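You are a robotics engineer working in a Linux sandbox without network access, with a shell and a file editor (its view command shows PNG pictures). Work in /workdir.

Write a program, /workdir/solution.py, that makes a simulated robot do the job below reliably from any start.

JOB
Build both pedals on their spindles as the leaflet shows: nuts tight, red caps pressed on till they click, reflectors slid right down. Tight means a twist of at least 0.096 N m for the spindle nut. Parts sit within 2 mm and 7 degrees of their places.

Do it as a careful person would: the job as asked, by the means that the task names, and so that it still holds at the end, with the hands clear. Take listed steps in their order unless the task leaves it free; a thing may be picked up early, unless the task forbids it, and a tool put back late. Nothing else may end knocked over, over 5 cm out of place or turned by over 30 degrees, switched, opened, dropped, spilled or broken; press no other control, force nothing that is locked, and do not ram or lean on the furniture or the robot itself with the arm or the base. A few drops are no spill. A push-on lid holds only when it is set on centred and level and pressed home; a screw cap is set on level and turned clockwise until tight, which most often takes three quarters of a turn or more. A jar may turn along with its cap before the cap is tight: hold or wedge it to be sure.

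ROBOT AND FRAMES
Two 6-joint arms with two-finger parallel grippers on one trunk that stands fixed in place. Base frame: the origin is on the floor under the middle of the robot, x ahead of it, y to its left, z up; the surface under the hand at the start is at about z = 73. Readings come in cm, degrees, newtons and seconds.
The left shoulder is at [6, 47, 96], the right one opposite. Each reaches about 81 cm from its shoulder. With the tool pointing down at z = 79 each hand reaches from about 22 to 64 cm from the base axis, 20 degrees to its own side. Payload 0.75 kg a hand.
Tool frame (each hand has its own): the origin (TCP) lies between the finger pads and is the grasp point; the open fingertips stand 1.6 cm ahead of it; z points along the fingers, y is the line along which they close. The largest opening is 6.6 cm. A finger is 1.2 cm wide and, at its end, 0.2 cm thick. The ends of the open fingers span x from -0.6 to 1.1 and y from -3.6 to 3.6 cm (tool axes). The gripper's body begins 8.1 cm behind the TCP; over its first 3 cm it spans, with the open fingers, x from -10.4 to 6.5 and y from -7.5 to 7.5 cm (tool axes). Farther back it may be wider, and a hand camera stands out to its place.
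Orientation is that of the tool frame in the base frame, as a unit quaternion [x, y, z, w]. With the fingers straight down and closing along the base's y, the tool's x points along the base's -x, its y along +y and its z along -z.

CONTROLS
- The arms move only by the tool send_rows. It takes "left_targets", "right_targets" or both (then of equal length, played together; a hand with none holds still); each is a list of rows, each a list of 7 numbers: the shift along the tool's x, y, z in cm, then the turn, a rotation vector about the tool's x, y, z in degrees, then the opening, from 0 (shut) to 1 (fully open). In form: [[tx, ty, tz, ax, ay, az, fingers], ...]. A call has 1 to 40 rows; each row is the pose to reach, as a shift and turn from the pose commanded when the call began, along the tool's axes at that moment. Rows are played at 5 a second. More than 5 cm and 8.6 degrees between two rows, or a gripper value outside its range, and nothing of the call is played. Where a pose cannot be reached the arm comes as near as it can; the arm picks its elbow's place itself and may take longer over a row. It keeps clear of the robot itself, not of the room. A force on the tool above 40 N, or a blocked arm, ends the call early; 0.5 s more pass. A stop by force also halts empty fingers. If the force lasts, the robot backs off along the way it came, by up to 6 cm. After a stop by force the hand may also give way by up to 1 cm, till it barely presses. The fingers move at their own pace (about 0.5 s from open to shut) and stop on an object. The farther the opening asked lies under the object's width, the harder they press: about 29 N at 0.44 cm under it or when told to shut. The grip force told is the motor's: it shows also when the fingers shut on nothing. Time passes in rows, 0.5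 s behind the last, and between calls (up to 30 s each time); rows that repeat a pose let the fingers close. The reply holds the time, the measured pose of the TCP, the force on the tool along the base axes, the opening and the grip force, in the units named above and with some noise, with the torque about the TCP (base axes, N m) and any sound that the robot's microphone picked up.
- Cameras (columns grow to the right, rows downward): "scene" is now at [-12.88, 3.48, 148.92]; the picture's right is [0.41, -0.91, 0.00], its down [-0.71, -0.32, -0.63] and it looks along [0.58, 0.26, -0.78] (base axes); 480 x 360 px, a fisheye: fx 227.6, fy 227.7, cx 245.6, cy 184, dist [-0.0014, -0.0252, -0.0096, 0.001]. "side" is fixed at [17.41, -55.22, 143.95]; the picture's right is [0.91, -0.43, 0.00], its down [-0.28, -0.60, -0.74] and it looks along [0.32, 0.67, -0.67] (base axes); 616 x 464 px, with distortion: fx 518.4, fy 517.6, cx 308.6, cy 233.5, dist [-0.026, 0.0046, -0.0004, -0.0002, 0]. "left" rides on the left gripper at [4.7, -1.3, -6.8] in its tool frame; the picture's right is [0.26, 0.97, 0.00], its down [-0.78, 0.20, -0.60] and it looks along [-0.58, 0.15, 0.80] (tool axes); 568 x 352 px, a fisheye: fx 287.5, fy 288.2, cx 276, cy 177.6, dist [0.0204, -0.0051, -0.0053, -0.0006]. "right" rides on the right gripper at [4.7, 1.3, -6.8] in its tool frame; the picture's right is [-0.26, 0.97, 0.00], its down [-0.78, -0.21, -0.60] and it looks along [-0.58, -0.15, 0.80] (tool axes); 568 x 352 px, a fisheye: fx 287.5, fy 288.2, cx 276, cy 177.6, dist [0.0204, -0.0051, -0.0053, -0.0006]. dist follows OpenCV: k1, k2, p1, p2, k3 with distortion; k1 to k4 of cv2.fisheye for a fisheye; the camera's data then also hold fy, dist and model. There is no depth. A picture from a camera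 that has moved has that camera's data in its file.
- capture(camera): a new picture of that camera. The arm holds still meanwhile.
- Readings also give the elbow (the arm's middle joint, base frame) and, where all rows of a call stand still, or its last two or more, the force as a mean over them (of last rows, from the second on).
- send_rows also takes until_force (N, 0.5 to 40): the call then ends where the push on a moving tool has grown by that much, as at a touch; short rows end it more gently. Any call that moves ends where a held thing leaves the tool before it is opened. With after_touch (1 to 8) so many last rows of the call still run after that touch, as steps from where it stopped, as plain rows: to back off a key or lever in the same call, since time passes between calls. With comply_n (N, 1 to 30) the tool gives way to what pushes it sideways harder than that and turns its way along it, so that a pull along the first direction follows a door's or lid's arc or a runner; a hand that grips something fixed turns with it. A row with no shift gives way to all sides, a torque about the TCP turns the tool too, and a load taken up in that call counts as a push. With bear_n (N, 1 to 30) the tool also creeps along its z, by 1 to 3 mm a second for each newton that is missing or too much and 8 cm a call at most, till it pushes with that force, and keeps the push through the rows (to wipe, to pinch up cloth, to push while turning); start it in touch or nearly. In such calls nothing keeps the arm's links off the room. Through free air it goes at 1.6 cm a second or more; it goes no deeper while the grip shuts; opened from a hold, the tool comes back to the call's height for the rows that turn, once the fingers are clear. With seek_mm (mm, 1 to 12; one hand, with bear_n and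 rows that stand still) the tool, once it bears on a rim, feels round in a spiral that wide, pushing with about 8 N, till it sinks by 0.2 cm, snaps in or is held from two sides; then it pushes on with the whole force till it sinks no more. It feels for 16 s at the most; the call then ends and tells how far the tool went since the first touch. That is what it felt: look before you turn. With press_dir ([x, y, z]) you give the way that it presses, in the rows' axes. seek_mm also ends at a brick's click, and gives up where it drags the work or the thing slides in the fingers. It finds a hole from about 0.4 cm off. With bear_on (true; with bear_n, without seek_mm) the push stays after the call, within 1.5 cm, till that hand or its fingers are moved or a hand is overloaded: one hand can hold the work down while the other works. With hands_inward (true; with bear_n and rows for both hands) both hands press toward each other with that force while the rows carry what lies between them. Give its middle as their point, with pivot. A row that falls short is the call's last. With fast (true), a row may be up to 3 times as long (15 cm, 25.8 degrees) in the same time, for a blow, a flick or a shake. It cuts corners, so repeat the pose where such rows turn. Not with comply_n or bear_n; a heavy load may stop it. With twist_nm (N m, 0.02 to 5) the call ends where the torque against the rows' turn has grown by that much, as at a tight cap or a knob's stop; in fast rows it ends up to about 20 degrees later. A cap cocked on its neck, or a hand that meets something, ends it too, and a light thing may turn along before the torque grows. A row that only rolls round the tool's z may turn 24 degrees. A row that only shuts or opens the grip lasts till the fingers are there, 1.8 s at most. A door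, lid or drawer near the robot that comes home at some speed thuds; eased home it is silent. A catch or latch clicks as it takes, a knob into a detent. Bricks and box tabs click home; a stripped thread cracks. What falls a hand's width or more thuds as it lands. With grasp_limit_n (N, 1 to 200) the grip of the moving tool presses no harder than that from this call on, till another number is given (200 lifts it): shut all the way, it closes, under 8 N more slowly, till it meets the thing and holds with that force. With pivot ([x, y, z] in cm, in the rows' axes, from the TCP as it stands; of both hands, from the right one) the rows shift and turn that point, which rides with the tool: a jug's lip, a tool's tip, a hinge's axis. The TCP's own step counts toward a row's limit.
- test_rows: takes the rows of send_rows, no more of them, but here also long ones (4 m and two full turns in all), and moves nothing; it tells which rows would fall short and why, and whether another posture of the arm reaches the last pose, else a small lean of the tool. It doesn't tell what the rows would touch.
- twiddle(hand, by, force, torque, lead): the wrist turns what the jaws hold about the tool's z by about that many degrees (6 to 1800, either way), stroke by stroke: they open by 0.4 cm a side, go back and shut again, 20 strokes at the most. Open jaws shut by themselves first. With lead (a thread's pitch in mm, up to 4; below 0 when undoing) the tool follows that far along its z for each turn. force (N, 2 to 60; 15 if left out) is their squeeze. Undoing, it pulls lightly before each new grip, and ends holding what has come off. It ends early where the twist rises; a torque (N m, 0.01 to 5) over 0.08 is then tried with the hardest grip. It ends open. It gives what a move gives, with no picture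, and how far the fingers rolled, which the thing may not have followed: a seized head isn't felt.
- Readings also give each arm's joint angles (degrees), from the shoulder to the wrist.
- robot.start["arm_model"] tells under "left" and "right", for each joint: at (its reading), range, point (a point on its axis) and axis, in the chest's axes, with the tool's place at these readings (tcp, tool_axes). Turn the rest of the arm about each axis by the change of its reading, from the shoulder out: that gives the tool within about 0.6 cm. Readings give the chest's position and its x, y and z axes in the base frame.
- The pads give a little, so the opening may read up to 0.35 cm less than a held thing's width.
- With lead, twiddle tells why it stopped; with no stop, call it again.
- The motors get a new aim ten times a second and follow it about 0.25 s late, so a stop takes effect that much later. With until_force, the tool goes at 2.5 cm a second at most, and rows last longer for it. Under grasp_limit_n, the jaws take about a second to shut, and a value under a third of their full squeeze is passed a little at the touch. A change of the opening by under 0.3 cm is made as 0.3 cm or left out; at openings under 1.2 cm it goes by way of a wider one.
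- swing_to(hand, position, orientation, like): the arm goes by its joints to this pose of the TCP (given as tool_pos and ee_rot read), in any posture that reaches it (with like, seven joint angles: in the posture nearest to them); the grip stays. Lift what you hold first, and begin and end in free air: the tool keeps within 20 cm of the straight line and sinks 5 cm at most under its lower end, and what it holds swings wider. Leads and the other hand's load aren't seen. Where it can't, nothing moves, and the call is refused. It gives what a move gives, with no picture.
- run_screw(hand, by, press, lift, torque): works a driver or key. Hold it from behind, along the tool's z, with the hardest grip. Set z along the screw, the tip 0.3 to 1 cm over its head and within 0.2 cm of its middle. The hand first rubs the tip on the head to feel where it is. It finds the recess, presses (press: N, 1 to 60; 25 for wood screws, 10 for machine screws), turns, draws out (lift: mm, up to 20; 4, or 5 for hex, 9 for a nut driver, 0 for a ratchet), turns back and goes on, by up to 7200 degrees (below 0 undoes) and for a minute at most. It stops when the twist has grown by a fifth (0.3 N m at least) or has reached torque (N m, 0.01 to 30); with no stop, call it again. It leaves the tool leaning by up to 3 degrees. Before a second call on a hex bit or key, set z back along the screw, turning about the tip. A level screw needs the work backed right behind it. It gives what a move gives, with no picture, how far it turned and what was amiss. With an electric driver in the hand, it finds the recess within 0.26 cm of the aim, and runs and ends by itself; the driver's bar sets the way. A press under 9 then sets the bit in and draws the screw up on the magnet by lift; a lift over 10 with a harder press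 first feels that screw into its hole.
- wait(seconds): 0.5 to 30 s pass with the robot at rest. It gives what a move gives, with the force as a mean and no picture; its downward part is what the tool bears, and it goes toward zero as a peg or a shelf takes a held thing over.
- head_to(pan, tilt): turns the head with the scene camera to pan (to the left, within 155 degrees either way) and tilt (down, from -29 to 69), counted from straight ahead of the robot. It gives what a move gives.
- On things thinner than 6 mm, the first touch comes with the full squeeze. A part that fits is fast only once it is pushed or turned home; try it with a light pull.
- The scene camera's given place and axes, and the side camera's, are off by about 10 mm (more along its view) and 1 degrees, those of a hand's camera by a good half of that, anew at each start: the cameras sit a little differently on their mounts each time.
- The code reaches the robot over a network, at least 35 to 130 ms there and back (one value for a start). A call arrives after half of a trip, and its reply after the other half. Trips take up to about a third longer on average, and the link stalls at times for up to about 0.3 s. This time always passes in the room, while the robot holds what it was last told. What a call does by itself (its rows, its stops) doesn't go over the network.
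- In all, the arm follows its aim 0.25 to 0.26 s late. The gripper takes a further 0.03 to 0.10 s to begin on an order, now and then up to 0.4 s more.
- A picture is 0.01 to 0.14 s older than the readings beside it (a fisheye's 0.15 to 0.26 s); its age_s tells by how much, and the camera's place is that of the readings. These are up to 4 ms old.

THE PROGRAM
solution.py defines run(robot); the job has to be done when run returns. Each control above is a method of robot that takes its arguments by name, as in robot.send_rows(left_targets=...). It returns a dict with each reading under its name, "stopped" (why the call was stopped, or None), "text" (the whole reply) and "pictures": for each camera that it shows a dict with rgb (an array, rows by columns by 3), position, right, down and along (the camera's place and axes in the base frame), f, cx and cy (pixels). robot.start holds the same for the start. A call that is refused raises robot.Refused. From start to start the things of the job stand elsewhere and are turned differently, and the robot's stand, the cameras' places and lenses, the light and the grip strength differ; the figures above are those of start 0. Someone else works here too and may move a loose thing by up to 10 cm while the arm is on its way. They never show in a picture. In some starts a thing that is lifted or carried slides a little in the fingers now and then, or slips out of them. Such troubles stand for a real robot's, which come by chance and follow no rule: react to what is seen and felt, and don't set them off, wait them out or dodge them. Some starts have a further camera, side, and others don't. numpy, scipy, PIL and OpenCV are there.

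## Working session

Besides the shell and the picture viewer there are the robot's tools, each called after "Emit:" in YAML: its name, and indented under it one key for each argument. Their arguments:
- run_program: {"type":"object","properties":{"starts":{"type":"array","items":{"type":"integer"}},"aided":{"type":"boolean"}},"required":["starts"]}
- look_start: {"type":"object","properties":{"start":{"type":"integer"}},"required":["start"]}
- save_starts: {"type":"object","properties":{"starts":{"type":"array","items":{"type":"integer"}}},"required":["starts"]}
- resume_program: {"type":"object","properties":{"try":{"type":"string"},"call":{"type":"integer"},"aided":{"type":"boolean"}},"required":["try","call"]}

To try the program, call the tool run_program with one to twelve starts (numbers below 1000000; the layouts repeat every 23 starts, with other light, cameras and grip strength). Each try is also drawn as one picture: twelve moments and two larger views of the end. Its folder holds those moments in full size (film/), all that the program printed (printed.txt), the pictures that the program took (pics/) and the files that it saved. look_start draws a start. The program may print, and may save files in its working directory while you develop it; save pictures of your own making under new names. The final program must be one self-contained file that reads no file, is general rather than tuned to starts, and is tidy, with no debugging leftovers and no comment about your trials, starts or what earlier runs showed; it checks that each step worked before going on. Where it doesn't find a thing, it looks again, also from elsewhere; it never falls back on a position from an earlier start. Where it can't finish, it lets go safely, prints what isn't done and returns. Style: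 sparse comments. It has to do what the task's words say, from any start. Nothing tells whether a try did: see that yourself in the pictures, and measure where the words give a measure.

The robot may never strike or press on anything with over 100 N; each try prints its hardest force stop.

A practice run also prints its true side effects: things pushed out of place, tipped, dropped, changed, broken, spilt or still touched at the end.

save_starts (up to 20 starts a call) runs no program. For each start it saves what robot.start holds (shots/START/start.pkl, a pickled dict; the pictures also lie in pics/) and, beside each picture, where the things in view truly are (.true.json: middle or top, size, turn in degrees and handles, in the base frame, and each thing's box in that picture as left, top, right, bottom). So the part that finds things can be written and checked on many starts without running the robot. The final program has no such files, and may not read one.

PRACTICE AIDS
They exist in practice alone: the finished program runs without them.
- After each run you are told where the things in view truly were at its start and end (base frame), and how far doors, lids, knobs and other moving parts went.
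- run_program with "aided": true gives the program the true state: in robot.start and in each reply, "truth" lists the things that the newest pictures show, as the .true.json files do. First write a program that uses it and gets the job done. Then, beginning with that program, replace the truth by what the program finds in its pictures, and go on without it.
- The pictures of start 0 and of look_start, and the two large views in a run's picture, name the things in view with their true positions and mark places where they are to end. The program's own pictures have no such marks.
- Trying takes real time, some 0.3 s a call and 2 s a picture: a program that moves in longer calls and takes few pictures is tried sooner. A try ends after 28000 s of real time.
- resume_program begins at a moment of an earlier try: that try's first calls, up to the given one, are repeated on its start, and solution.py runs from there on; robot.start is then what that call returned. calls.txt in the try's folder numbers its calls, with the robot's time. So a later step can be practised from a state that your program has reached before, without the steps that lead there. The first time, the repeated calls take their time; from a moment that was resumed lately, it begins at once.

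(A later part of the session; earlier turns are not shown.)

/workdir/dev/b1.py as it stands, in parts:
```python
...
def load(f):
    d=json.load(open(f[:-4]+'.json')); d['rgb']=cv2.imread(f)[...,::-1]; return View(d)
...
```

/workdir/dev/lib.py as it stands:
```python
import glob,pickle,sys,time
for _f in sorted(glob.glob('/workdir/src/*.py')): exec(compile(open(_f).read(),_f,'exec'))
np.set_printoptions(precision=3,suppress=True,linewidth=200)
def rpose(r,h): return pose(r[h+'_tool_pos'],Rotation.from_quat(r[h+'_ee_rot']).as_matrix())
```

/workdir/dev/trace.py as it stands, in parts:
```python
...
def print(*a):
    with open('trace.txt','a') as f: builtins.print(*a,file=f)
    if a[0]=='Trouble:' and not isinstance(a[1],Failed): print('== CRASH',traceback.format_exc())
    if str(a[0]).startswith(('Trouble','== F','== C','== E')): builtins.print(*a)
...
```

```bash
cd /workdir; sed -n '1,3p;225,330p' runs/061_start306/calls.txt | cut -c1-200; ls runs/061_start306/pics | wc -l; cat dev/sheet.py dev/mk.sh
```

```text
1 0.8 s swing_to
2 5.2 s send_rows
3 6.1 s swing_to
225 340.7 s send_rows
226 341.5 s send_rows
227 341.6 s capture
228 346.0 s send_rows
229 348.6 s send_rows
230 349.5 s swing_to
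231 350.9 s send_rows
232 352.1 s send_rows
233 353.5 s send_rows
234 357.6 s send_rows
235 358.4 s swing_to
236 359.3 s send_rows
237 359.4 s capture
238 361.9 s send_rows
239 362.8 s swing_to
240 363.6 s send_rows
241 363.6 s capture
242 370.7 s send_rows
243 371.5 s swing_to
244 371.6 s capture
245 372.9 s send_rows
246 377.7 s send_rows
247 378.7 s send_rows
248 379.5 s swing_to
249 379.6 s capture
250 382.1 s send_rows
251 383.1 s send_rows
252 383.9 s swing_to
253 384.8 s send_rows
254 384.9 s capture
255 393.2 s send_rows
256 394.2 s send_rows
257 395.0 s swing_to
258 395.1 s capture
259 396.4 s send_rows
260 397.3 s send_rows
261 397.4 s capture
262 399.1 s send_rows
263 402.3 s send_rows
264 403.3 s send_rows
265 404.5 s send_rows
266 405.7 s send_rows
267 406.8 s send_rows
268 406.8 s capture
269 409.1 s send_rows
270 410.9 s send_rows
271 413.0 s send_rows
272 414.2 s send_rows
273 415.6 s send_rows
274 416.4 s send_rows
275 416.5 s capture
276 419.2 s send_rows
277 424.0 s send_rows
278 426.0 s send_rows
279 426.8 s swing_to
280 426.9 s capture
281 428.2 s send_rows
282 429.0 s send_rows
283 429.9 s send_rows
284 430.7 s send_rows
285 431.5 s send_rows
286 432.7 s send_rows
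287 434.1 s send_rows
288 434.9 s send_rows
289 435.0 s capture
290 438.6 s send_rows
291 439.5 s swing_to
292 439.6 s capture
293 443.3 s send_rows
294 444.1 s send_rows
295 444.9 s swing_to
296 445.8 s send_rows
297 445.9 s capture
298 448.9 s send_rows
299 449.9 s send_rows
300 450.7 s swing_to
301 451.5 s send_rows
302 451.6 s capture
303 454.5 s send_rows
304 459.7 s send_rows
305 460.5 s send_rows
306 461.3 s swing_to
307 462.2 s send_rows
308 462.4 s capture
309 463.4 s send_rows
310 464.9 s send_rows
311 465.0 s capture
312 473.9 s send_rows
313 475.8 s send_rows
314 477.4 s send_rows
315 478.2 s send_rows
316 479.0 s send_rows
317 480.1 s send_rows
318 481.1 s send_rows
319 482.1 s send_rows
320 483.1 s send_rows
321 484.1 s send_rows
322 486.7 s send_rows
323 486.8 s capture
324 495.6 s send_rows
325 504.2 s send_rows
326 506.8 s send_rows
327 508.6 s send_rows
328 509.5 s send_rows
329 510.3 s send_rows
330 511.1 s send_rows
216
# sheet.py TRY a b -> /tmp/a.png contact sheet of hand pictures between calls a and b
import sys,glob,os,cv2,numpy as np
fs=[f for f in glob.glob(f'/workdir/runs/{sys.argv[1]}/pics/*.png') if int(sys.argv[2])<=int(os.path.basename(f).split('_')[0])<=int(sys.argv[3])]
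fs.sort(key=lambda f:int(os.path.basename(f).split('_')[0]))
cols=int(sys.argv[4]) if len(sys.argv)>4 else 3
ims=[]
for f in fs:
    im=cv2.resize(cv2.imread(f),(1500//cols,930//cols),interpolation=cv2.INTER_AREA); cv2.putText(im,os.path.basename(f),(4,16),0,0.55,(0,255,255),1); ims.append(im)
while len(ims)%cols: ims.append(ims[0]*0)
cv2.imwrite('/tmp/a.png',np.vstack([np.hstack(ims[i:i+cols]) for i in range(0,len(ims),cols)]))
#!/bin/bash
# mk.sh            -> final file;  mk.sh LAST [TRY STEP] -> traced file
cd /workdir; cat src/*.py > solution.py
if [ -n "$1" ]; then cat dev/trace.py >> solution.py; if [ -n "$2" ]; then echo "LAST,RESUME=$1,('$2',$3)"; cat runs/$2/trace.txt runs/$2/printed.txt 2>/dev/null | grep -a "^== $3 \|^== END" | head -1 >&2; else echo "LAST,RESUME=$1,None"; fi >> solution.py; fi
```

```bash
cd /workdir; python dev/sheet.py 061_start306 249 312 4; cat dev/trace.py; cat src/f_arm.py
```

```text
# ---- practice only ----
import sys, pickle, time, os, traceback
np.set_printoptions(precision=2, suppress=True, linewidth=200)
_KIND={'pedal body':'body','pedal bearing':'bearing','spindle nut':'nut','dust cap':'cap','amber reflector':'reflector','pedal holder':'holder'}
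_HT={'body':7,'bearing':.6,'nut':.9,'cap':2.2,'reflector':5.6}
class Spy:
    def __init__(s,robot): s.r=robot; s.start=robot.start; s.Refused=robot.Refused; s.truth=robot.start.get('truth'); s.n=0; s.replies=[]; s.looks=[]
    def __getattr__(s,name):
        def f(**k):
            s.n+=1; r=getattr(s.r,name)(**k)
            if r.get('truth') is not None: s.truth=r['truth']
            extra=[l for l in r.get('text','').split('\n') if l and not l.startswith(('time','left_','right_','chest','head','stops so far')) and 'joints allow' not in l]
            if extra and name!='capture': print(s.n,'   #',name,[e[:110] for e in extra])
            s.replies.append((s.n,name,{**r,'pictures':{c:{a:b for a,b in p.items() if a!='rgb'} for c,p in (r.get('pictures') or {}).items()}}))
            return r
        return f
class _P(pickle.Pickler):
    def persistent_id(s,o):
        if isinstance(o,type) and globals().get(o.__name__) is o: return ('g',o.__name__)
        if isinstance(o,Spy): return ('robot',0)
        if isinstance(o,Model): return ('m',next(k for k,m in MODELS.items() if m is o))
class _U(pickle.Unpickler):
    def persistent_load(s,p): return globals()[p[1]] if p[0]=='g' else MODELS[p[1]] if p[0]=='m' else s.robot
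def _rel(job,t):
    M=inv(job.holder.pose)@t.pose
    return '%s%s t%s y%.0f'%(t.kind[:3],M[:3,3],(M[:2,2]/DEG).round(0) if M[2,2]>.9 else round(angle(M[:3,2],EZ)),heading(M[:,0]))
def _true(job,t):
    T=job.robot.truth or []; H=[x for x in T if x['name']=='pedal holder']; L=[x for x in T if _KIND.get(x['name'])==t.kind]
    if not L or t.kind=='holder': return ''
    c=apply(t.pose,(0,0,_HT[t.kind]/2)); x=min(L,key=lambda x:norm(x['centre']-c))
    if H: job.true_holder=pose(np.r_[H[0]['centre'][:2],74.2],rz(wrap(H[0]['yaw']+90,180)))
    d=apply(inv(job.holder.pose),c)-apply(inv(getattr(job,'true_holder',job.holder.pose)),x['centre'])
    return ' [err%s T%s z%.1f Y%.0f]'%(d.round(1),x['tilt'],x['foot_top_z'][0]-74.2,x['yaw'])
def _hook(cls,name,after=None,before=None):
    f=getattr(cls,name)
    def g(s,*a,**k):
        if before: print(s.robot.n,name,before(s,*a))
        r=f(s,*a,**k)
        if after: print(s.robot.n,' ',name,after(s,r,*a))
        return r
    setattr(cls,name,g)
def _look(s,v,arm):
    s.robot.looks.append((s.robot.n,arm.name,v.pose,arm.camera.state,arm.width,[(t.kind,t.pose) for t in s.things],[v.support.get(t) for t in s.things]))
    t=arm.held or getattr(s,'focus',None); sup=lambda t:'%.2f'%v.support[t] if t in v.support else '-'
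    return '%s b%s h%s '%(arm.name[0],sup(s.board),sup(s.holder))+('%s %s%s'%(sup(t),_rel(s,t),_true(s,t)) if t else '')+(' in%s'%t.state[:3,3] if arm.held else '')+''.join(' LOW:%s%.2f'%(x.kind,u) for x,u in v.support.items() if u<GOOD and x is not t)
def _focus(s,p): s.focus=p; return _rel(s,p)
_hook(Job,'look',_look)
_hook(Job,'calibrate',lambda s,r,arm:(r,unstep(inv(arm.lens)@arm.camera.state)))
_hook(Job,'recover',lambda s,r,v:[_rel(s,t)+_true(s,t) for t in s.loose() if t.kind not in STANDS]+['LOST '+t.kind for t in s.lost])
_hook(Job,'pick',None,lambda s,p,arm,M,f,o:(_focus(s,p),arm.name,'tilt %.0f az %.0f flip %d open %.1f'%(angle(M[:3,2],-EZ),heading(M[:,1])-90,M[2,0]>0,o)))
_hook(Job,'attach',lambda s,r,arm,p:arm.width)
_hook(Job,'sink',lambda s,r,arm,g,fl,o=(0,0):'%.2f off%s at%s F%s'%(r[-1,2],np.array(o),(arm.held.at-g.at)[:2],arm.force))
_hook(Job,'approach',None,lambda s,arm,g,p,h,o:_focus(s,p))
_hook(Job,'take_holder',None,lambda s,*a:_focus(s,s.holder))
_hook(Job,'leave_holder',lambda s,r:(unstep(inv(s.home.pose)@s.holder.pose),[(x['centre'],x['yaw']) for x in s.robot.truth or [] if x['name']=='pedal holder']))
_hook(Job,'stroke',lambda s,r,arm,c:'%.3f q%.0f %.2f w%.2f g%.0f'%(r,arm.q[5],arm.twist,arm.width,arm.grip))
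_hook(Job,'lose',None,lambda s,t:t.kind)
_rd=Arm.read
def _read(s,r): _rd(s,r); s.reply=r; s.force=np.array(r[s.name+'_force'])
Arm.read=_read
_n=Arm.nudge
_play=play; _MOVES=[]
def play(commands,**o):
    before={a:(a.q,a.command,a.lead) for a in commands}
    try: _play(commands,**o)
    finally:
        for a in commands: _MOVES.append((a.robot.n,a.name,*before[a],np.array(commands[a]),a.q,sys._getframe(1).f_code.co_name,sys._getframe(2).f_code.co_name,np.r_[a.force,a.reply[a.name+'_moment']]))
def _nudge(s,M,point,load=None):
    _n(s,M,point,load)
    if load is not None and not s.held: print(s.robot.n,'    push',(apply(s.pose,point)-apply(M,point))[:2],'z %.2f'%(apply(s.pose,point)[2]-74.2),s.force)
Arm.nudge=_nudge
FAULTS={}   # (kind, nth handling) -> (where, args)
_count={}
def _fault(job,arm,where):
    p=arm.held; key=(p.kind,_count.get(p.kind,0)); f=FAULTS.get(key)
    if f and f[0]==where:
        del FAULTS[key]; print('== FAULT',key,f,job.robot.n); return f
def _drop(job,arm):
    arm.opening=min(arm.width+1.5,6.6); _play({arm:[arm.command]*5}); arm.opening=0
    _play({arm:[arm.command]*5}); raise Stopped('forced drop')
_att=Job.attach
def _attach(s,arm,p): _count[p.kind]=_count.get(p.kind,0)+1; _att(s,arm,p)
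Job.attach=_attach
_carry=Job.carry
def _carry2(s,arm,goals,rise):
    f=_fault(s,arm,'mid')
    if f:
        goal=up(s.placing(arm,arm.held,arm.held.state,goals,rise)[1],rise); legs=s.route(arm,goal); arm.follow(legs[0])
        arm.follow([arm.q+(legs[1][-1]-arm.q)*f[1]]); _drop(s,arm)
    return _carry(s,arm,goals,rise)
Job.carry=_carry2
_sink=Job.sink
def _sink2(s,arm,goal,floor,offset=(0,0)):
    f=_fault(s,arm,'over')
    if f:
        s.hover(arm,goal,arm.held.at[2]-goal.at[2]+f[2],f[1]); _drop(s,arm)
    f=_fault(s,arm,'off')
    if f:
        s.hover(arm,goal,.45,f[1]); _sink(s,arm,goal,floor,f[1]); return np.zeros((1,3))
    return _sink(s,arm,goal,floor,offset)
Job.sink=_sink2
import builtins
def print(*a):
    with open('trace.txt','a') as f: builtins.print(*a,file=f)
    if a[0]=='Trouble:' and not isinstance(a[1],Failed): print('== CRASH',traceback.format_exc())
    if str(a[0]).startswith(('Trouble','== F','== C','== E')): builtins.print(*a)
def run(robot):
    start=robot.start; robot=Spy(robot); first=0
    if RESUME:
        u=_U(open(f'/workdir/runs/{RESUME[0]}/ck{RESUME[1]}.pkl','rb')); u.robot=robot; job,robot.n=u.load(); first=RESUME[1]
    else: job=Job(robot)
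    steps=job.steps()+[('pushing back',job.push_holder_back),('withdraw',job.withdraw)]
    try:
        for i,st in enumerate(steps):
            if i<first or i>=LAST: continue
            with open(f'ck{i}.pkl','wb') as f: _P(f).dump((job,robot.n))
            print('==',i,st[0],'call',robot.n,'cpu %.0f'%time.process_time())
            if not job.attempt(*st[1:]): raise Failed('')
        with open(f'ck{min(LAST,len(steps))}.pkl','wb') as f: _P(f).dump((job,robot.n))
        print('== END call',robot.n,'cpu %.0f'%time.process_time())
    except Failed as e: print('== FAILED',st[0],e)
    except Exception: print('== CRASH',traceback.format_exc())
    finally: pickle.dump(_MOVES,open('moves.pkl','wb')); pickle.dump((robot.looks,robot.replies,{**start,'pictures':{c:dict(p) for c,p in start['pictures'].items()}}),open('log.pkl','wb'))
UPPER_ARM, FOREARM, WRIST = np.array([5.955, 0, 30]), 30.0, 19.97
LOWEST, HIGHEST = np.array([-170, -95, 28, -170, 12, -174.5]), np.array([170, 69, 170, 170, 124, 174.5])
MARGIN = np.array([0, 2, 2, 2, 2, 2])
OVERREACH = np.array([[0, 5, 4, 4, 4, 0.4], [0, 0.9, 4, 4, 1.9, 0.4]])
OPENING = 6.6
# How far a command leads a joint that moves backward, and one that moves forward.
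LEAD = np.array([[-0.18, -2.8, -0.6, -0.3, -0.4, -0.35], [0.18, -0.45, 0.1, 0.3, 0.2, 0.35]])
LEAD_LIMITS = LEAD - [0.1, 1.0, 0.4, 0.2, 0.3, 0.2], LEAD + [0.1, 0.8, 0.4, 0.2, 0.3, 0.2]
STIFFNESS = np.array([1.0, 4.5, 4.2, 0.25, 1.0, 0.15])  # N m per degree
# Joint offsets, their share that grows with reach, the shoulder's place, and what is left at the tool.
ARM_SPREAD = np.r_[np.full(6, 2.0), 0.5, 0.5, 0.5, 0.3, 0.3, 0.3, np.full(3, 0.08), np.full(3, 0.2)]


class Arm:
    """One arm: kinematics, the error of its readings, and moves that allow for the joints' friction."""

    def __init__(self, robot, name):
        self.robot, self.name, self.side = robot, name, 1 if name == "left" else -1
        self.shoulder = np.round(np.add(robot.start["arm_model"][name]["point"][1], robot.start["chest position"]), 1)
        self.state, self.parent, self.slot = np.zeros(len(ARM_SPREAD)), None, None
        self.read(robot.start)
        self.lens = inv(self.fk(self.q)) @ View(robot.start["pictures"][name]).told
        self.camera, self.seen_at = Thing("camera", self.lens, self), self.q
        self.lead, self.command, self.opening = LEAD, self.q, self.width
        self.held, self.locked, self.clicked, self.tint = None, False, False, np.zeros(3)

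    def read(self, reply):
        def marks(q):
            return np.r_[q / 6, self.fk(q)[:3, 3], self.links(q)[0]]

        q = np.delete(reply[self.name + "_joint angles"], 2)
        slopes = np.array([marks(q + e) - marks(q) for e in 0.01 * np.eye(6)]).T / 0.01
        told = np.r_[q / 6, reply[self.name + "_tool_pos"], reply[self.name + "_elbow"]]
        self.q = q + np.linalg.lstsq(slopes, told - marks(q), rcond=None)[0]
        self.width, self.grip = reply[self.name + "_width"], reply[self.name + "_grip_force"]
        self.twist, self.pose = reply[self.name + "_moment"][2], self.tool(self.q)

    def links(self, q):
        turn = rz(-self.side * q[0])
        elbow = self.shoulder + turn @ ry(q[1]) @ UPPER_ARM
        forearm = turn @ ry(q[1] + q[2] - 90)
        return elbow, elbow + FOREARM * forearm[:, 0], forearm

    def fk(self, q):
        _, wrist, forearm = self.links(q)
        R = forearm @ rx(-self.side * q[3]) @ ry(q[4]) @ rx(-self.side * q[5]) @ ry(90)
        return pose(wrist + WRIST * R[:, 2], R)

    def ik(self, M, otherwise=None):
        w = M[:3, 3] - WRIST * M[:3, 2] - self.shoulder
        d, upper = norm(w), norm(UPPER_ARM)
        if not 10 < d < upper + FOREARM - 0.02:
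            return otherwise
        rise = np.arcsin(w[2] / d)
        lean = 90 - (rise + np.arccos((upper ** 2 + d * d - FOREARM ** 2) / (2 * upper * d))) / DEG
        drop = (np.arccos((FOREARM ** 2 + d * d - upper ** 2) / (2 * FOREARM * d)) - rise) / DEG
        W = (rz(heading(w)) @ ry(drop)).T @ M[:3, :3] @ ry(-90)
        q1 = lean - heading(UPPER_ARM[[2, 0]])
        return np.array([-self.side * heading(w), q1, drop + 90 - q1, -self.side * heading((-W[2, 0], W[1, 0])),
                         angle(W[:, 0], EX), -self.side * heading((W[0, 2], W[0, 1]))])

    def offsets(self, q, error):
        levers = np.sin((np.cumsum(q[[1, 2, 4]]) + [11, 0, 0]) * DEG)
        sag = np.cumsum(levers[::-1])[::-1] / [3, 2, 1] * error[6:9]
        return error[:6] + [0, sag[0], sag[1], 0, sag[2], 0]

    def tool(self, q, error=None):
        """Where the tool truly is at these readings."""
        error = self.state if error is None else error
        return pose(error[9:12]) @ self.fk(q + self.offsets(q, error)) @ step(error[12:])

    def joints(self, M, margin=1.0):
        """The readings at which the tool truly is at M, or None out of reach."""
        q = self.ik(pose(-self.state[9:12]) @ M @ step(-self.state[12:]))
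        if q is not None:
            q = q - self.offsets(q - self.state[:6], self.state)
            if np.all(q >= LOWEST + margin * MARGIN) and np.all(q <= HIGHEST - margin * MARGIN):
                return q

    def correct(self, state, change):
        self.state = state + change
        self.pose = self.tool(self.q)

    def slopes(self):
        here = inv(self.pose)
        return np.array([unstep(here @ self.tool(self.q, self.state + e))
                         for e in 1e-3 * np.eye(len(ARM_SPREAD))]).T / 1e-3

    def sync(self):
        """Makes the commanded pose known again; rows are relative, so their errors add up."""
        command = np.clip(self.q + self.lead.mean(0), LOWEST, HIGHEST)
        M = self.fk(command)
        turn, posture = Rotation.from_matrix(M[:3, :3]).as_quat().tolist(), np.insert(command, 2, 0).tolist()
        with contextlib.suppress(self.robot.Refused):
            self.read(self.robot.swing_to(hand=self.name, position=M[:3, 3].tolist(), orientation=turn, like=posture))
            self.command = command

    def between(self, a, b, speed):
        """Joint commands from a to b in steps of at most this many cm and 1.7 times as many degrees."""
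        marks = [self.fk(a + (b - a) * s) for s in np.linspace(0, 1, 9)]
        moves = np.array([unstep(inv(M) @ N) for M, N in zip(marks, marks[1:])])
        n = 8 * max(norm(moves[:, :3]).max() / speed, norm(moves[:, 3:]).max() / (1.7 * speed))
        return [a + (b - a) * s for s in np.linspace(0, 1, int(n) + 2)[1:]]

    def leading(self, q, last):
        """The command that takes the joints from their last readings to q, and the way that each one moves."""
        way = np.sign(q - last) * (np.abs(q - last) > [0.02, 0.07, 0.1, 0.15, 0.1, 0.2])
        return q + self.lead.mean(0) + way * np.diff(self.lead, axis=0)[0] / 2, way

    def follow(self, path, speed=4.0, load=None):
        """Leads the joints through these readings. Without a load the move is free, and it teaches the friction."""
        commands = [self.command]
        for q, last in zip(path, [self.q] + list(path)):
            command, way = self.leading(q, last)
            commands += self.between(commands[-1], command + (0 if load is None else load), speed)
        play({self: commands[1:]})
        if load is None:
            change = np.clip(path[-1] - self.q, -0.4, 0.4) * [0.2, 0.35, 0.2, 0.1, 0.1, 0.1]
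            self.lead = np.clip(self.lead + change * [way < 0, way > 0], *LEAD_LIMITS)

    def line(self, A, B):
        """Readings along the straight way between two tool poses, or None out of reach."""
        x = unstep(inv(A) @ B)
        shares = np.linspace(0, 1, int(max(norm(x[:3]) / 1.5, norm(x[3:]) / 4)) + 2)[1:]
        path = [self.joints(A @ step(x * share), 0) for share in shares]
        return None if any(q is None for q in path) else path

    def slide(self, M, speed=1.5, load=None):
        path = self.line(self.pose, M)
        if not path:
            raise Failed("a place is out of reach")
        self.follow(path, speed, load)

    def rest(self, rows=1, **options):
        """Holds still, with each joint in the middle of its friction."""
        middle = self.q + self.lead.mean(0)
        play({self: self.between(self.command, middle, 4) + [middle] * (rows - 1)}, **options)

    def nudge(self, M, point, load=None):
        """A small move to M. Only three joints take up what a point on the tool is off sideways."""
        q = self.joints(M, 0)
        if q is None:
            raise Failed("a place is out of reach")
        q = np.where(np.abs(q - self.q) < [0, 0, 0.7, 1.0, 0, 1.0], self.q, q)
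        here = apply(self.tool(q), point)
        slopes = np.array([apply(self.tool(q + e), point) - here for e in 0.01 * np.eye(6)]).T / 0.01
        free = np.array([1, 1, 0.05, 0.05, 1, 0.05])
        change = np.linalg.lstsq(np.vstack([slopes * free, 0.03 * np.eye(6)]),
                                 np.r_[apply(M, point) - here, np.zeros(6)], rcond=None)[0]
        self.follow([q + free * change], 0.25, load)

    def settle(self, M, point, within=0.06, height=0.15, tries=8):
        """Brings a point on the tool to where M puts it, within this much sideways. Returns the miss."""
        for _ in range(tries):
            miss = apply(M, point) - apply(self.pose, point)
            level = abs(miss[2]) < height
            if level and norm(miss[:2]) < within and norm(rotvec(M[:3, :3] @ self.pose[:3, :3].T)) < 1.2:
                break
            self.nudge(up(M, -miss[2] * (1 if level else 0.15)), point)
        return norm(apply(M, point) - apply(self.pose, point))

    def strain(self, force, point, torque=(0, 0, 0)):
        """How far the commands must lead the joints to push with this force at this point."""
        here = self.pose
        moves = np.array([unstep(self.tool(self.q + e) @ inv(here)) for e in 0.01 * np.eye(6)]) / 0.01
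        speeds = (moves[:, :3] / DEG + np.cross(moves[:, 3:], point)) / 100
        return (speeds @ force + moves[:, 3:] @ torque) / STIFFNESS

    def jaws(self, width, **options):
        self.opening = float(np.clip(width, 0, OPENING))
        for _ in range(3):
            self.rest(3, **options)
            if abs(self.width - self.opening) < 0.35 or self.width > self.opening and self.grip > 5:
                break


def play(commands, **options):
    """Sends each arm's joint commands as rows, all at the same time."""
    arms = list(commands)
    robot, limits = arms[0].robot, (LOWEST - OVERREACH[0], HIGHEST + OVERREACH[1])
    for first in range(0, len(commands[arms[0]]), 40):
        parts = [np.clip(commands[arm][first:first + 40], *limits) for arm in arms]
        for arm, part in zip(arms, parts):
            start, fingers = inv(arm.fk(arm.command)), min(arm.opening / OPENING, 1)
            options[arm.name + "_targets"] = [unstep(start @ arm.fk(q)).tolist() + [fingers] for q in part]
        try:
            reply = robot.send_rows(**options)
        except robot.Refused as refusal:
            raise Failed(refusal)
        for arm, part in zip(arms, parts):
            arm.read(reply)
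            arm.command = arm.q if reply["stopped"] else part[-1]
            arm.clicked |= "snap" in reply["text"]
        if reply["stopped"]:
            for arm in arms:
                arm.sync()
            raise Stopped(reply["stopped"])
```

View /tmp/a.png

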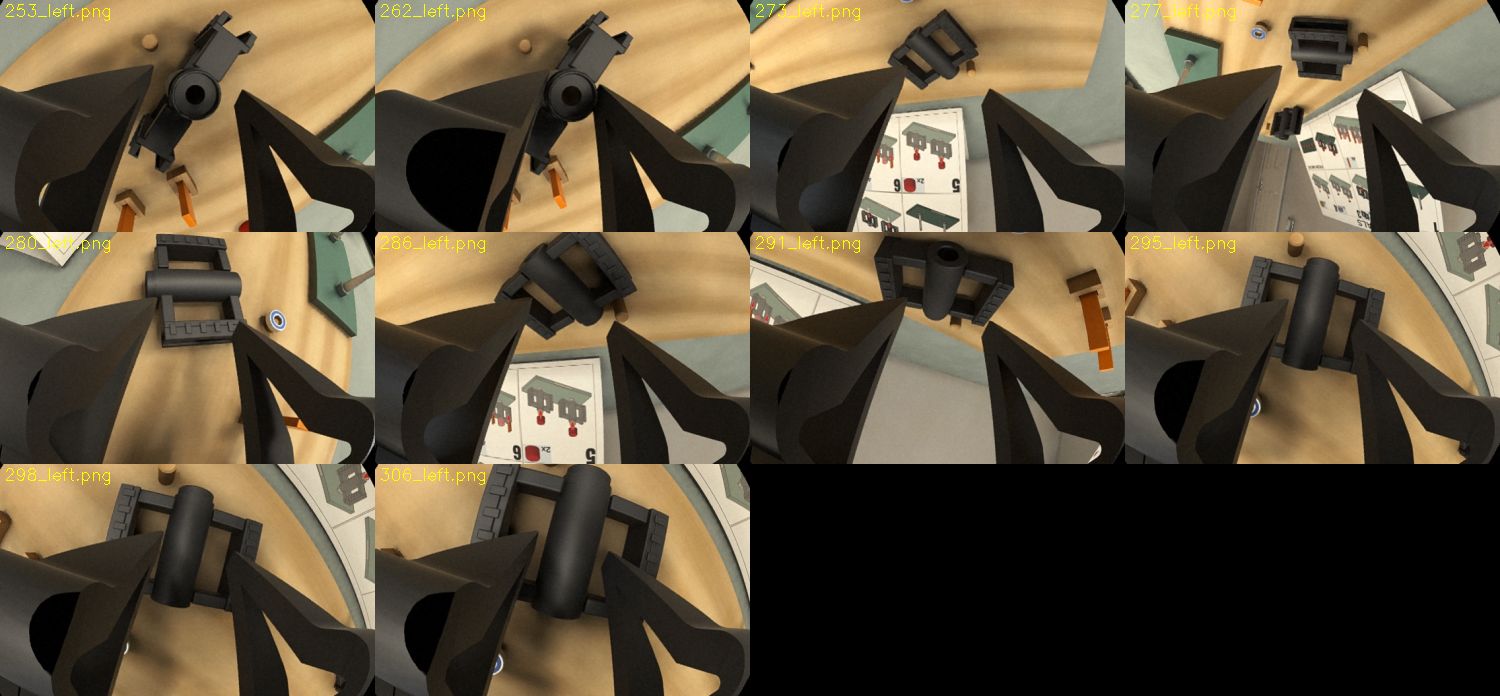

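```bash
cd /workdir; python dev/sheet.py 061_start306 307 520 5; dev/mk.sh 17
```

```text
(no output)
```

View /tmp/a.png

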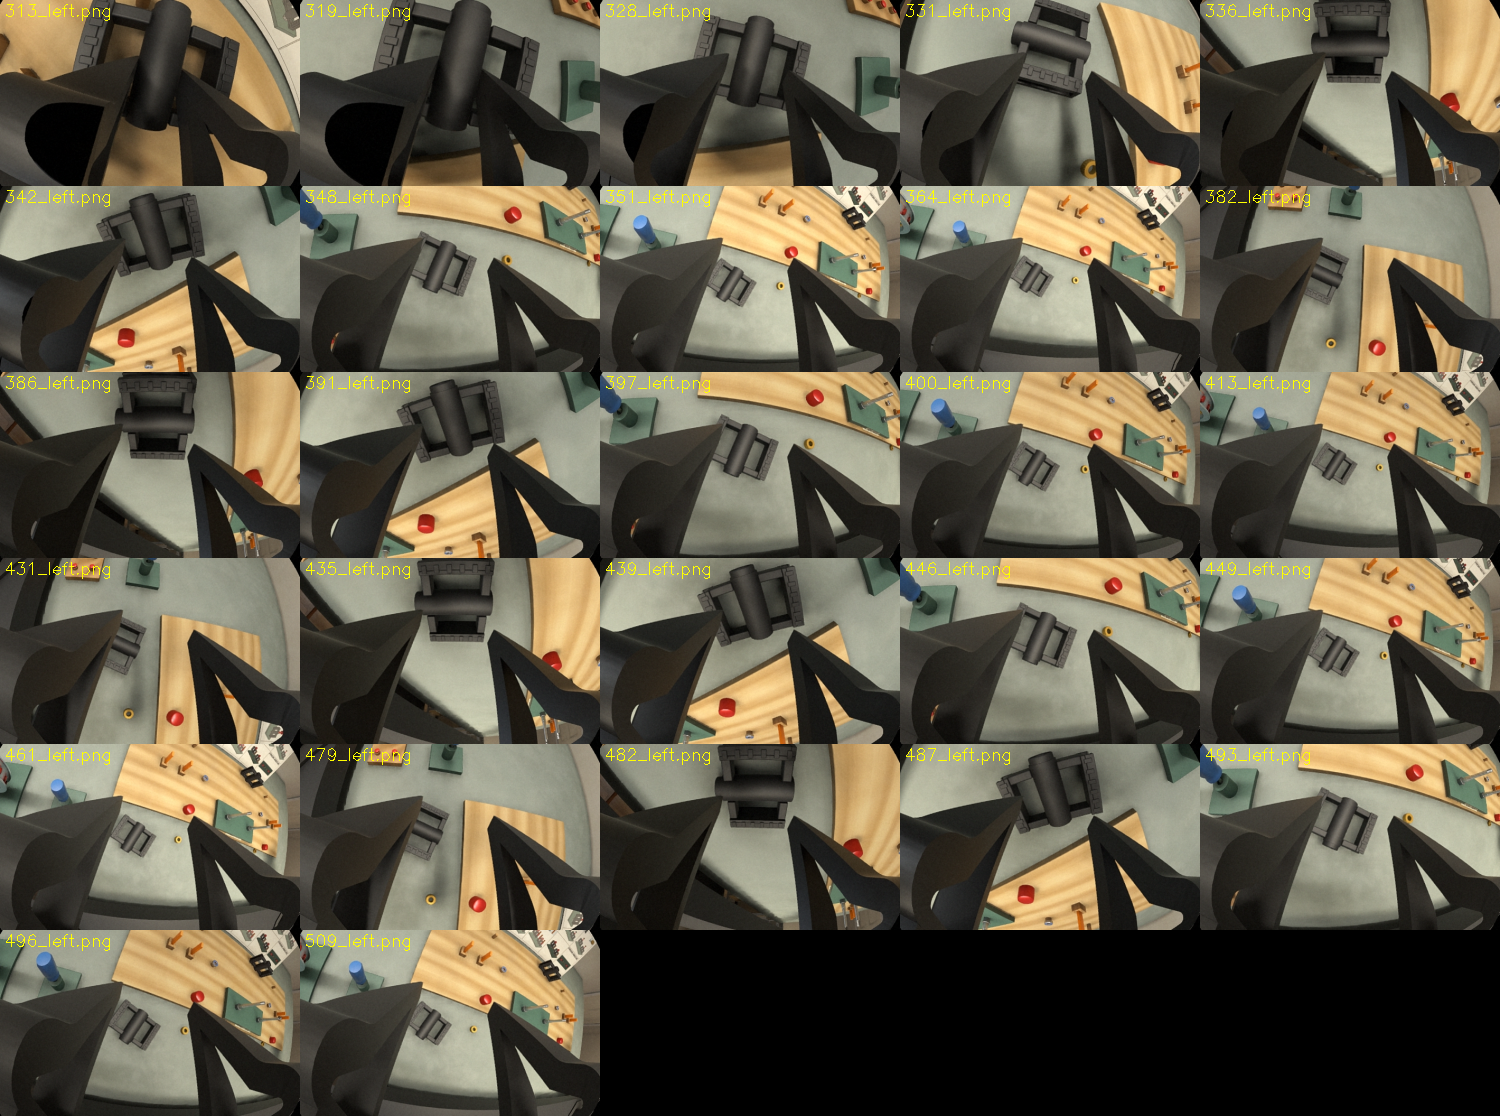

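Emit:
run_program:
  starts: [306]
  aided: true

```text
start 306: the program ran to its end; ended at 1995 s after 1350 calls; force stops 0; side effects: none; picture: runs/062_start306/film.png
truly, at the start (base frame, cm): pedal body middle [62.5, 20.5, 77.7], turned 122.0 degrees; pedal bearing middle [55.5, 16.0, 75.3], turned -90.0 degrees; amber reflector middle [54.5, 24.0, 77.0], turned -90.0 degrees; amber reflector middle [54.5, 29.5, 77.0], turned -90.0 degrees; pedal body middle [67.1, -6.6, 77.7], turned 72.0 degrees; pedal bearing middle [55.5, -17.0, 75.3], turned -90.0 degrees; amber reflector middle [54.5, -25.0, 77.0], turned -90.0 degrees; amber reflector middle [54.5, -30.5, 77.0], turned -90.0 degrees; spindle nut middle [46.8, 4.9, 74.6], turned -61.0 degrees; dust cap middle [43.9, 20.2, 75.3], turned -136.0 degrees; spindle nut middle [39.5, -17.0, 73.4], turned -142.0 degrees; dust cap middle [42.8, -22.7, 75.3], turned -90.0 degrees; blue nipple driver middle [36.2, 49.0, 79.6], turned -90.0 degrees; rim plug middle [25.3, 47.6, 75.2], turned -90.0 degrees; driver holder middle [36.0, 49.0, 75.3], turned -90.0 degrees; rim plug middle [21.7, 47.6, 75.2], turned -90.0 degrees
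truly, at the end (base frame, cm): pedal body middle [58.5, 5.7, 80.3], turned 91.0 degrees; pedal bearing middle [58.5, 5.7, 83.7], turned -101.0 degrees; amber reflector middle [58.5, 9.6, 80.3], turned -89.0 degrees; amber reflector middle [58.6, 1.8, 80.3], turned -89.0 degrees; pedal body middle [58.5, -6.7, 80.3], turned 91.0 degrees; pedal bearing middle [58.5, -6.7, 83.7], turned -111.0 degrees; amber reflector middle [58.5, -10.6, 80.3], turned -89.0 degrees; amber reflector middle [58.4, -2.8, 80.3], turned -89.0 degrees; spindle nut middle [58.5, 5.7, 84.4], turned -38.0 degrees; dust cap middle [58.5, 5.7, 84.3], turned 24.0 degrees; spindle nut middle [58.5, -6.7, 84.4], turned -60.0 degrees; dust cap middle [58.5, -6.7, 84.3], turned 98.0 degrees; blue nipple driver middle [36.2, 49.0, 79.6], turned -90.0 degrees; driver holder middle [36.0, 49.0, 75.3], turned -90.0 degrees; plug rack middle [23.5, 53.0, 74.1], turned -90.0 degrees; front wheel middle [35.5, 74.5, 93.0], turned -90.0 degrees
== END call 1350 cpu 61
```

```bash
cd /workdir; sed -n '330,392p' runs/061_start306/calls.txt | tr '\n' ';'; echo; cat > solution.py <<'E'
def run(robot):
    print(robot.start['text'])
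E
cat dev/fake.py | head -70
```

```text
330 511.1 s send_rows;331 511.9 s send_rows;332 512.7 s send_rows;333 513.5 s send_rows;334 514.3 s send_rows;335 517.5 s send_rows;336 519.0 s send_rows;337 522.4 s send_rows;338 523.2 s send_rows;339 524.1 s swing_to;340 524.2 s capture;341 528.1 s send_rows;342 528.9 s send_rows;343 529.7 s swing_to;344 529.8 s capture;345 533.0 s send_rows;346 533.8 s send_rows;347 534.6 s swing_to;348 534.7 s capture;349 537.2 s send_rows;350 542.5 s send_rows;351 543.3 s send_rows;352 544.1 s swing_to;353 544.9 s send_rows;354 545.0 s capture;355 546.0 s send_rows;356 547.6 s send_rows;357 547.7 s capture;358 556.6 s send_rows;359 559.0 s send_rows;360 560.4 s send_rows;361 561.2 s send_rows;362 562.0 s send_rows;363 563.1 s send_rows;364 564.1 s send_rows;365 565.1 s send_rows;366 566.1 s send_rows;367 567.1 s send_rows;368 569.4 s send_rows;369 569.4 s capture;370 578.3 s send_rows;371 586.9 s send_rows;372 589.4 s send_rows;373 591.0 s send_rows;374 591.9 s send_rows;375 592.8 s send_rows;376 593.6 s send_rows;377 594.4 s send_rows;378 595.2 s send_rows;379 596.1 s send_rows;380 597.0 s send_rows;381 600.2 s send_rows;382 601.6 s send_rows;383 605.1 s send_rows;384 605.9 s send_rows;385 606.7 s swing_to;386 606.8 s capture;387 610.7 s send_rows;388 611.8 s swing_to;389 612.5 s send_rows;390 612.7 s capture;391 615.8 s send_rows;392 616.6 s swing_to;
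# kinematic dry run of the planner on the saved layouts
from pm import *
import lib, json
from layouts import things as truth_of
class R:
    class Refused(Exception): pass
def fplay(commands,**o):
    for arm,C in commands.items():
        C=np.array(C); prev=arm.command; N[0]+=1+len(C)//40
        for c in C:
            x=unstep(inv(arm.fk(prev))@arm.fk(c)); assert norm(x[:3])<5 and (norm(x[3:])<8.6 or norm(x[:5])<.01 and abs(x[5])<24),x; prev=c
        old=arm.q; arm.command=C[-1]; arm.q=C[-1].copy(); arm.pose=arm.tool(arm.q)
        if arm.opening>0: arm.width=arm.opening
        elif arm.width>0: arm.width=JOB[0].expect
        if 'twist_nm' in o: arm.q[5]=0; arm.command[5]=0; arm.pose=arm.tool(arm.q); arm.reply={arm.name+'_moment':[0,0,1]}; raise Stopped('twist')
lib.play=fplay; lib.LEAD=np.zeros((2,6)); lib.LEAD_LIMITS=(lib.LEAD,lib.LEAD); N=[0,0]; JOB=[0]
class V:
    support=property(lambda s:{t:1 for t in JOB[0].things})
class F(Job):
    expect=1.84
    def look(s,arm): N[1]+=1; return V()
    def lose(s,t): pass
    def recover(s,v): pass
    def press(s,part,side,*a):
        arm=s.arm_of(side); s.approach(arm,s.from_above(arm,side,range(0,360,15),pose(-FINGERTIP*EX)),part,11.5,1); part.state[2,3]=SEAT[part.kind]
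    def screw(s,nut,side): s.expect=1.66; nut.state[2,3]=9.8; Job.screw(s,nut,side)
    def line_up(s,*a): s.expect=2.4; Job.line_up(s,*a)
    def pick(s,part,arm,M,frame,op):
        s.expect=breadth(part.kind,inv(M)@frame)-.1; LOG.append('%s%s%d%s%s'%(part.kind[:2],arm.name[0].upper(),angle(M[:3,2],-EZ)+.5,'f' if M[2,0]>.01 else '','' if op-s.expect>1.5 else '!')+'/%.0f'%effort(arm,M)); Job.pick(s,part,arm,M,frame,op); s.expect=1.84
    def set_down(s,arm,g): p=arm.held; Job.set_down(s,arm,g); LOG[-1]+='>(%.0f,%.0f,t%.0f)'%(*p.at[:2],angle(p.axis,EZ))
    def insert(s,arm,*a): g=Job.insert(s,arm,*a); LOG[-1]+=':%.0f'%effort(arm,arm.pose); return g
    def route(s,arm,goal):
        legs=Job.route(s,arm,goal); th=[t for t in s.scene(arm) if t is not arm.held]
        r=min(hand_room(arm.tool(q),arm.width,th,arm.held) for q in [legs[0][-1]]+arm.between(legs[0][-1],legs[1][-1],2))
        if r<1.25: LOG.append('[room %.1f]'%r)
        return legs
def layout(s):
    T=truth_of(s); y0=np.mean([t['centre'][1] for t in T if t['name']=='pedal bearing']); r=R(); r.start=pickle.load(open(f'/workdir/shots/{s}/start.pkl','rb'))
    b=JOB[0]=F(r); b.board=b.new('board',None,pose((58.5,y0,74.2)),np.ones(6)); b.surroundings=Thing('surroundings',np.eye(4),b.board); b.holder=b.new('holder',b.board,np.eye(4),np.ones(6))
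    for t in T:
        if t['name'] in KIND: b.new(KIND[t['name']],b.board,inv(b.board.pose)@tpose(t),np.ones(6))
    for a in b.arms: a.command=a.q; a.follow([a.joints(station(a,*PARK))])
    return b
if __name__=='__main__':
  for s in map(int,sys.argv[1:]) if sys.argv[1:] else range(23):
    LOG=[]; N[:]=0,0; t0=time.time(); b=layout(s)
    try:
        for st in b.steps()[2:]: st[1](*st[2:])
    except Failed as e: LOG.append(f'FAILED {st[0]}: {e}')
    print(s,'%ds'%(time.time()-t0),N,' '.join(LOG),flush=True)
```

Emit:
resume_program:
  try: "061_start306"
  call: 350

```text
start 306: the program ran to its end; ended at 543 s after 0 calls; force stops 0; side effects: none; picture: runs/063_start306/film.png
truly, at the start (base frame, cm): pedal body middle [62.5, 20.5, 77.7], turned 122.0 degrees; pedal bearing middle [55.5, 16.0, 75.3], turned -90.0 degrees; amber reflector middle [54.5, 24.0, 77.0], turned -90.0 degrees; amber reflector middle [54.5, 29.5, 77.0], turned -90.0 degrees; pedal body middle [67.1, -6.6, 77.7], turned 72.0 degrees; pedal bearing middle [55.5, -17.0, 75.3], turned -90.0 degrees; amber reflector middle [54.5, -25.0, 77.0], turned -90.0 degrees; amber reflector middle [54.5, -30.5, 77.0], turned -90.0 degrees; spindle nut middle [46.8, 4.9, 74.6], turned -61.0 degrees; dust cap middle [43.9, 20.2, 75.3], turned -136.0 degrees; spindle nut middle [39.5, -17.0, 73.4], turned -142.0 degrees; dust cap middle [42.8, -22.7, 75.3], turned -90.0 degrees; blue nipple driver middle [36.2, 49.0, 79.6], turned -90.0 degrees; rim plug middle [25.3, 47.6, 75.2], turned -90.0 degrees; driver holder middle [36.0, 49.0, 75.3], turned -90.0 degrees; rim plug middle [21.7, 47.6, 75.2], turned -90.0 degrees
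truly, at the end (base frame, cm): pedal body middle [32.5, 32.8, 74.2], turned -110.0 degrees; pedal bearing middle [54.6, 16.0, 75.3], turned -90.0 degrees; amber reflector middle [53.6, 24.0, 77.0], turned -90.0 degrees; amber reflector middle [53.6, 29.5, 77.0], turned -90.0 degrees; pedal body middle [66.2, -6.6, 77.7], turned 72.0 degrees; pedal bearing middle [54.6, -17.0, 75.3], turned -90.0 degrees; amber reflector middle [53.6, -25.0, 77.0], turned -90.0 degrees; amber reflector middle [53.6, -30.5, 77.0], turned -90.0 degrees; spindle nut middle [34.8, 20.8, 73.4], turned 139.0 degrees; dust cap middle [43.0, 20.2, 75.3], turned -137.0 degrees; spindle nut middle [39.1, -17.0, 73.4], turned -144.0 degrees; dust cap middle [41.9, -22.7, 75.3], turned -90.0 degrees; blue nipple driver middle [36.2, 49.0, 79.6], turned -90.0 degrees; rim plug middle [25.3, 47.6, 75.2], turned -90.0 degrees; rim plug middle [21.7, 47.6, 75.2], turned -90.0 degrees; driver holder middle [36.0, 49.0, 75.3], turned -90.0 degrees
time: 542.5
left_tool_pos: [30.03, 34.48, 86.94]
left_ee_rot: [0.93, -0.088, 0.352, 0.062]
left_force: [6.3, -2.8, -0.3]
left_moment: [-0.05, 0.11, -0.05]
left_width: 4.31
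left_grip_force: 0.1
left_joint angles: [38.9, -16.4, 0.0, 161.7, -106.5, 16.2, -50.3]
left_elbow: [3.9, 48.72, 126.5]
left hand out of reach, approached as far as the arm can: row 23 (row 23: the arm would meet the robot's body; short by 0.9 cm and 5.0 degrees)
right_tool_pos: [30.58, -32.14, 100.64]
right_ee_rot: [0.863, 0.495, 0.097, -0.016]
right_force: [-0.2, 0.8, -0.8]
right_moment: [0.01, -0.06, -0.02]
right_width: 3.26
right_grip_force: 0.1
right_joint angles: [29.9, -19.8, 0.0, 121.4, 2.0, 67.2, 149.5]
right_elbow: [2.1, -49.31, 126.21]
left joints allow a turn about the tool's z of: [0.0, -220.0]
chest position: [0.01, 0.01, 96.01]
chest axes: [[1.0, 0.0, 0.0], [0.0, 1.0, 0.0], [0.0, 0.0, 1.0]]
head pan, tilt: [0.0, 44.9]
```

```bash
cd /workdir; cp old/final_060.py solution.py; cat runs/063*/printed.txt; cat dev/pm.py dev/lib.py | head -30
```

```text
time: 542.5
left_tool_pos: [30.03, 34.48, 86.94]
left_ee_rot: [0.93, -0.088, 0.352, 0.062]
left_force: [6.3, -2.8, -0.3]
left_moment: [-0.05, 0.11, -0.05]
left_width: 4.31
left_grip_force: 0.1
left_joint angles: [38.9, -16.4, 0.0, 161.7, -106.5, 16.2, -50.3]
left_elbow: [3.9, 48.72, 126.5]
left hand out of reach, approached as far as the arm can: row 23 (row 23: the arm would meet the robot's body; short by 0.9 cm and 5.0 degrees)
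right_tool_pos: [30.58, -32.14, 100.64]
right_ee_rot: [0.863, 0.495, 0.097, -0.016]
right_force: [-0.2, 0.8, -0.8]
right_moment: [0.01, -0.06, -0.02]
right_width: 3.26
right_grip_force: 0.1
right_joint angles: [29.9, -19.8, 0.0, 121.4, 2.0, 67.2, 149.5]
right_elbow: [2.1, -49.31, 126.21]
left joints allow a turn about the tool's z of: [0.0, -220.0]
chest position: [0.01, 0.01, 96.01]
chest axes: [[1.0, 0.0, 0.0], [0.0, 1.0, 0.0], [0.0, 0.0, 1.0]]
head pan, tilt: [0.0, 44.9]
from lib import *
KIND={'pedal body':'body','pedal bearing':'bearing','spindle nut':'nut','dust cap':'cap','amber reflector':'reflector'}
HT={'body':7,'bearing':.6,'nut':.9,'cap':2.2,'reflector':5.6}
S41=(0,2,4,5,7,9,12,14,17,18,20,22)
def load41(s): return pickle.load(open(f'/workdir/runs/041_start{s}/log.pkl','rb'))
class Stub:
    def __init__(s,start): s.start=start
def tpose(t):
    k=KIND[t['name']]; R=rz(t['yaw']) if t['tilt']<3 else rx(180) if t['tilt']>170 else ry(-t['tilt'])
    M=pose(np.array(t['centre'])-R[:,2]*HT[k]/2,R)
    if t['tilt']<3: M[2,3]=t['foot_top_z'][0]
    return M
def draw(v,ms,s=1):
    im=v.rgb[...,::-1].astype(np.uint8).copy(); im[cv2.morphologyEx(v.hidden.astype(np.uint8),cv2.MORPH_GRADIENT,np.ones((2,2)))>0]=(255,0,255)
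    im=cv2.resize(im,None,fx=s,fy=s,interpolation=cv2.INTER_CUBIC)
    for m in ms:
        uv=v.project(apply(m.thing.pose,m.points)); e=np.full(len(uv),9.); e[m.found]=np.abs(m.misses)
        for p,a in zip(uv,e): cv2.circle(im,(int((p[0]+.5)*s),int((p[1]+.5)*s)),1,(0,255,0) if a<1.2 else (255,0,0) if a>8 else (0,0,255),-1)
    return im
def sheet(ims,cols,fn='/tmp/a.png'):
    H=max(i.shape[0] for i in ims);W=max(i.shape[1] for i in ims); M=np.zeros(((len(ims)+cols-1)//cols*H,cols*W,3),np.uint8)
    for k,i in enumerate(ims): M[k//cols*H:k//cols*H+i.shape[0],k%cols*W:k%cols*W+i.shape[1]]=i
    cv2.imwrite(fn,M)
def wire(v,things,box_,s,gam=.7):
    x0,y0,x1,y1=box_; im=(255*(v.rgb[y0:y1,x0:x1,::-1]/255.)**gam).astype(np.uint8); im=cv2.resize(im,None,fx=s,fy=s,interpolation=cv2.INTER_CUBIC)
    for t in things:
        eye=v.pose[:3,3]; P=apply(t.pose,t.model.edge_points(apply(inv(t.pose),eye))[0])
        if not len(P): continue
        d,_,_=cast(things,eye,unit(P-eye))
        for p in (v.project(P[d>norm(P-eye)-.1])+.5-[x0,y0])*s:
```

```bash
cd /workdir
grep -al "robot's body\|out of reach, appr" runs/*/trace.txt | head -30; grep -ah "out of reach, appr" runs/05*/trace.txt runs/062*/trace.txt runs/04[5-9]*/trace.txt | cut -c1-200 | head -20
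cd dev; python - <<'E'
import pickle,glob,numpy as np
rows=[]
for f in sorted(glob.glob('/workdir/runs/0[56]*/moves.pkl')):
    M=pickle.load(open(f,'rb'))
    if not M: continue
    q=np.array([m[6] for m in M]); c=np.array([m[5][-1] for m in M])
    i=q[:,2].argmax(); rows.append((q[i,2],f.split('/')[3],q[i].round(0),np.abs(q[i]-c[i]).max().round(1),M[i][7:9]))
for r in sorted(rows,key=lambda r:-r[0])[:14]: print(r)
print(len(rows), np.percentile([r[0] for r in rows],[0,25,50,75]))
E
cat lib.py | head -20; python sheet.py 061_start306 521 600 5
```

```text
(np.float64(134.10313728796723), '052_start39', array([  40.,    1.,  134., -110.,   12.,  -60.]), np.float64(1.9), ('follow', 'travel'))
(np.float64(132.68661350942028), '052_start25', array([  62.,   33.,  133., -111.,   45.,  166.]), np.float64(1.3), ('rest', 'snap'))
(np.float64(131.06931507012825), '050_start26', array([  32.,  -10.,  131.,  -41.,   31., -121.]), np.float64(0.6), ('follow', 'travel'))
(np.float64(130.62427220715793), '050_start31', array([  32.,  -10.,  131.,  -36.,   26., -122.]), np.float64(0.9), ('follow', 'travel'))
(np.float64(130.3670780001598), '051_start29', array([  32.,   -9.,  130.,  -40.,   29., -122.]), np.float64(1.1), ('follow', 'travel'))
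(np.float64(130.3663251267259), '059_start224', array([  31.,  -10.,  130.,  -39.,   30., -121.]), np.float64(0.8), ('follow', 'travel'))
(np.float64(130.35566293891995), '059_start207', array([  33.,   -9.,  130.,  -42.,   27., -120.]), np.float64(1.2), ('rest', 'snap'))
(np.float64(130.34518059919856), '050_start40', array([  31.,   -9.,  130.,  -40.,   30., -120.]), np.float64(1.3), ('follow', 'travel'))
(np.float64(130.26335937738307), '050_start27', array([  30.,  -10.,  130.,  -34.,   28., -121.]), np.float64(0.9), ('follow', 'travel'))
(np.float64(130.25831715496759), '059_start218', array([  32.,   -9.,  130.,  -38.,   25., -120.]), np.float64(1.4), ('rest', 'snap'))
(np.float64(130.19107715323045), '058_start252', array([  31.,   -9.,  130.,  -37.,   28., -120.]), np.float64(1.3), ('follow', 'travel'))
(np.float64(130.1676659720984), '050_start36', array([  32.,   -9.,  130.,  -40.,   29., -122.]), np.float64(1.2), ('rest', 'snap'))
(np.float64(130.14710560953404), '058_start104', array([  32.,   -9.,  130.,  -39.,   28., -121.]), np.float64(1.2), ('follow', 'travel'))
(np.float64(130.13188194307355), '058_start109', array([  31.,   -9.,  130.,  -39.,   30., -120.]), np.float64(1.3), ('rest', 'snap'))
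33 [ 95.48191812 129.66948006 130.07743308 130.26335938]
import glob,pickle,sys,time
for _f in sorted(glob.glob('/workdir/src/*.py')): exec(compile(open(_f).read(),_f,'exec'))
np.set_printoptions(precision=3,suppress=True,linewidth=200)
def rpose(r,h): return pose(r[h+'_tool_pos'],Rotation.from_quat(r[h+'_ee_rot']).as_matrix())
```

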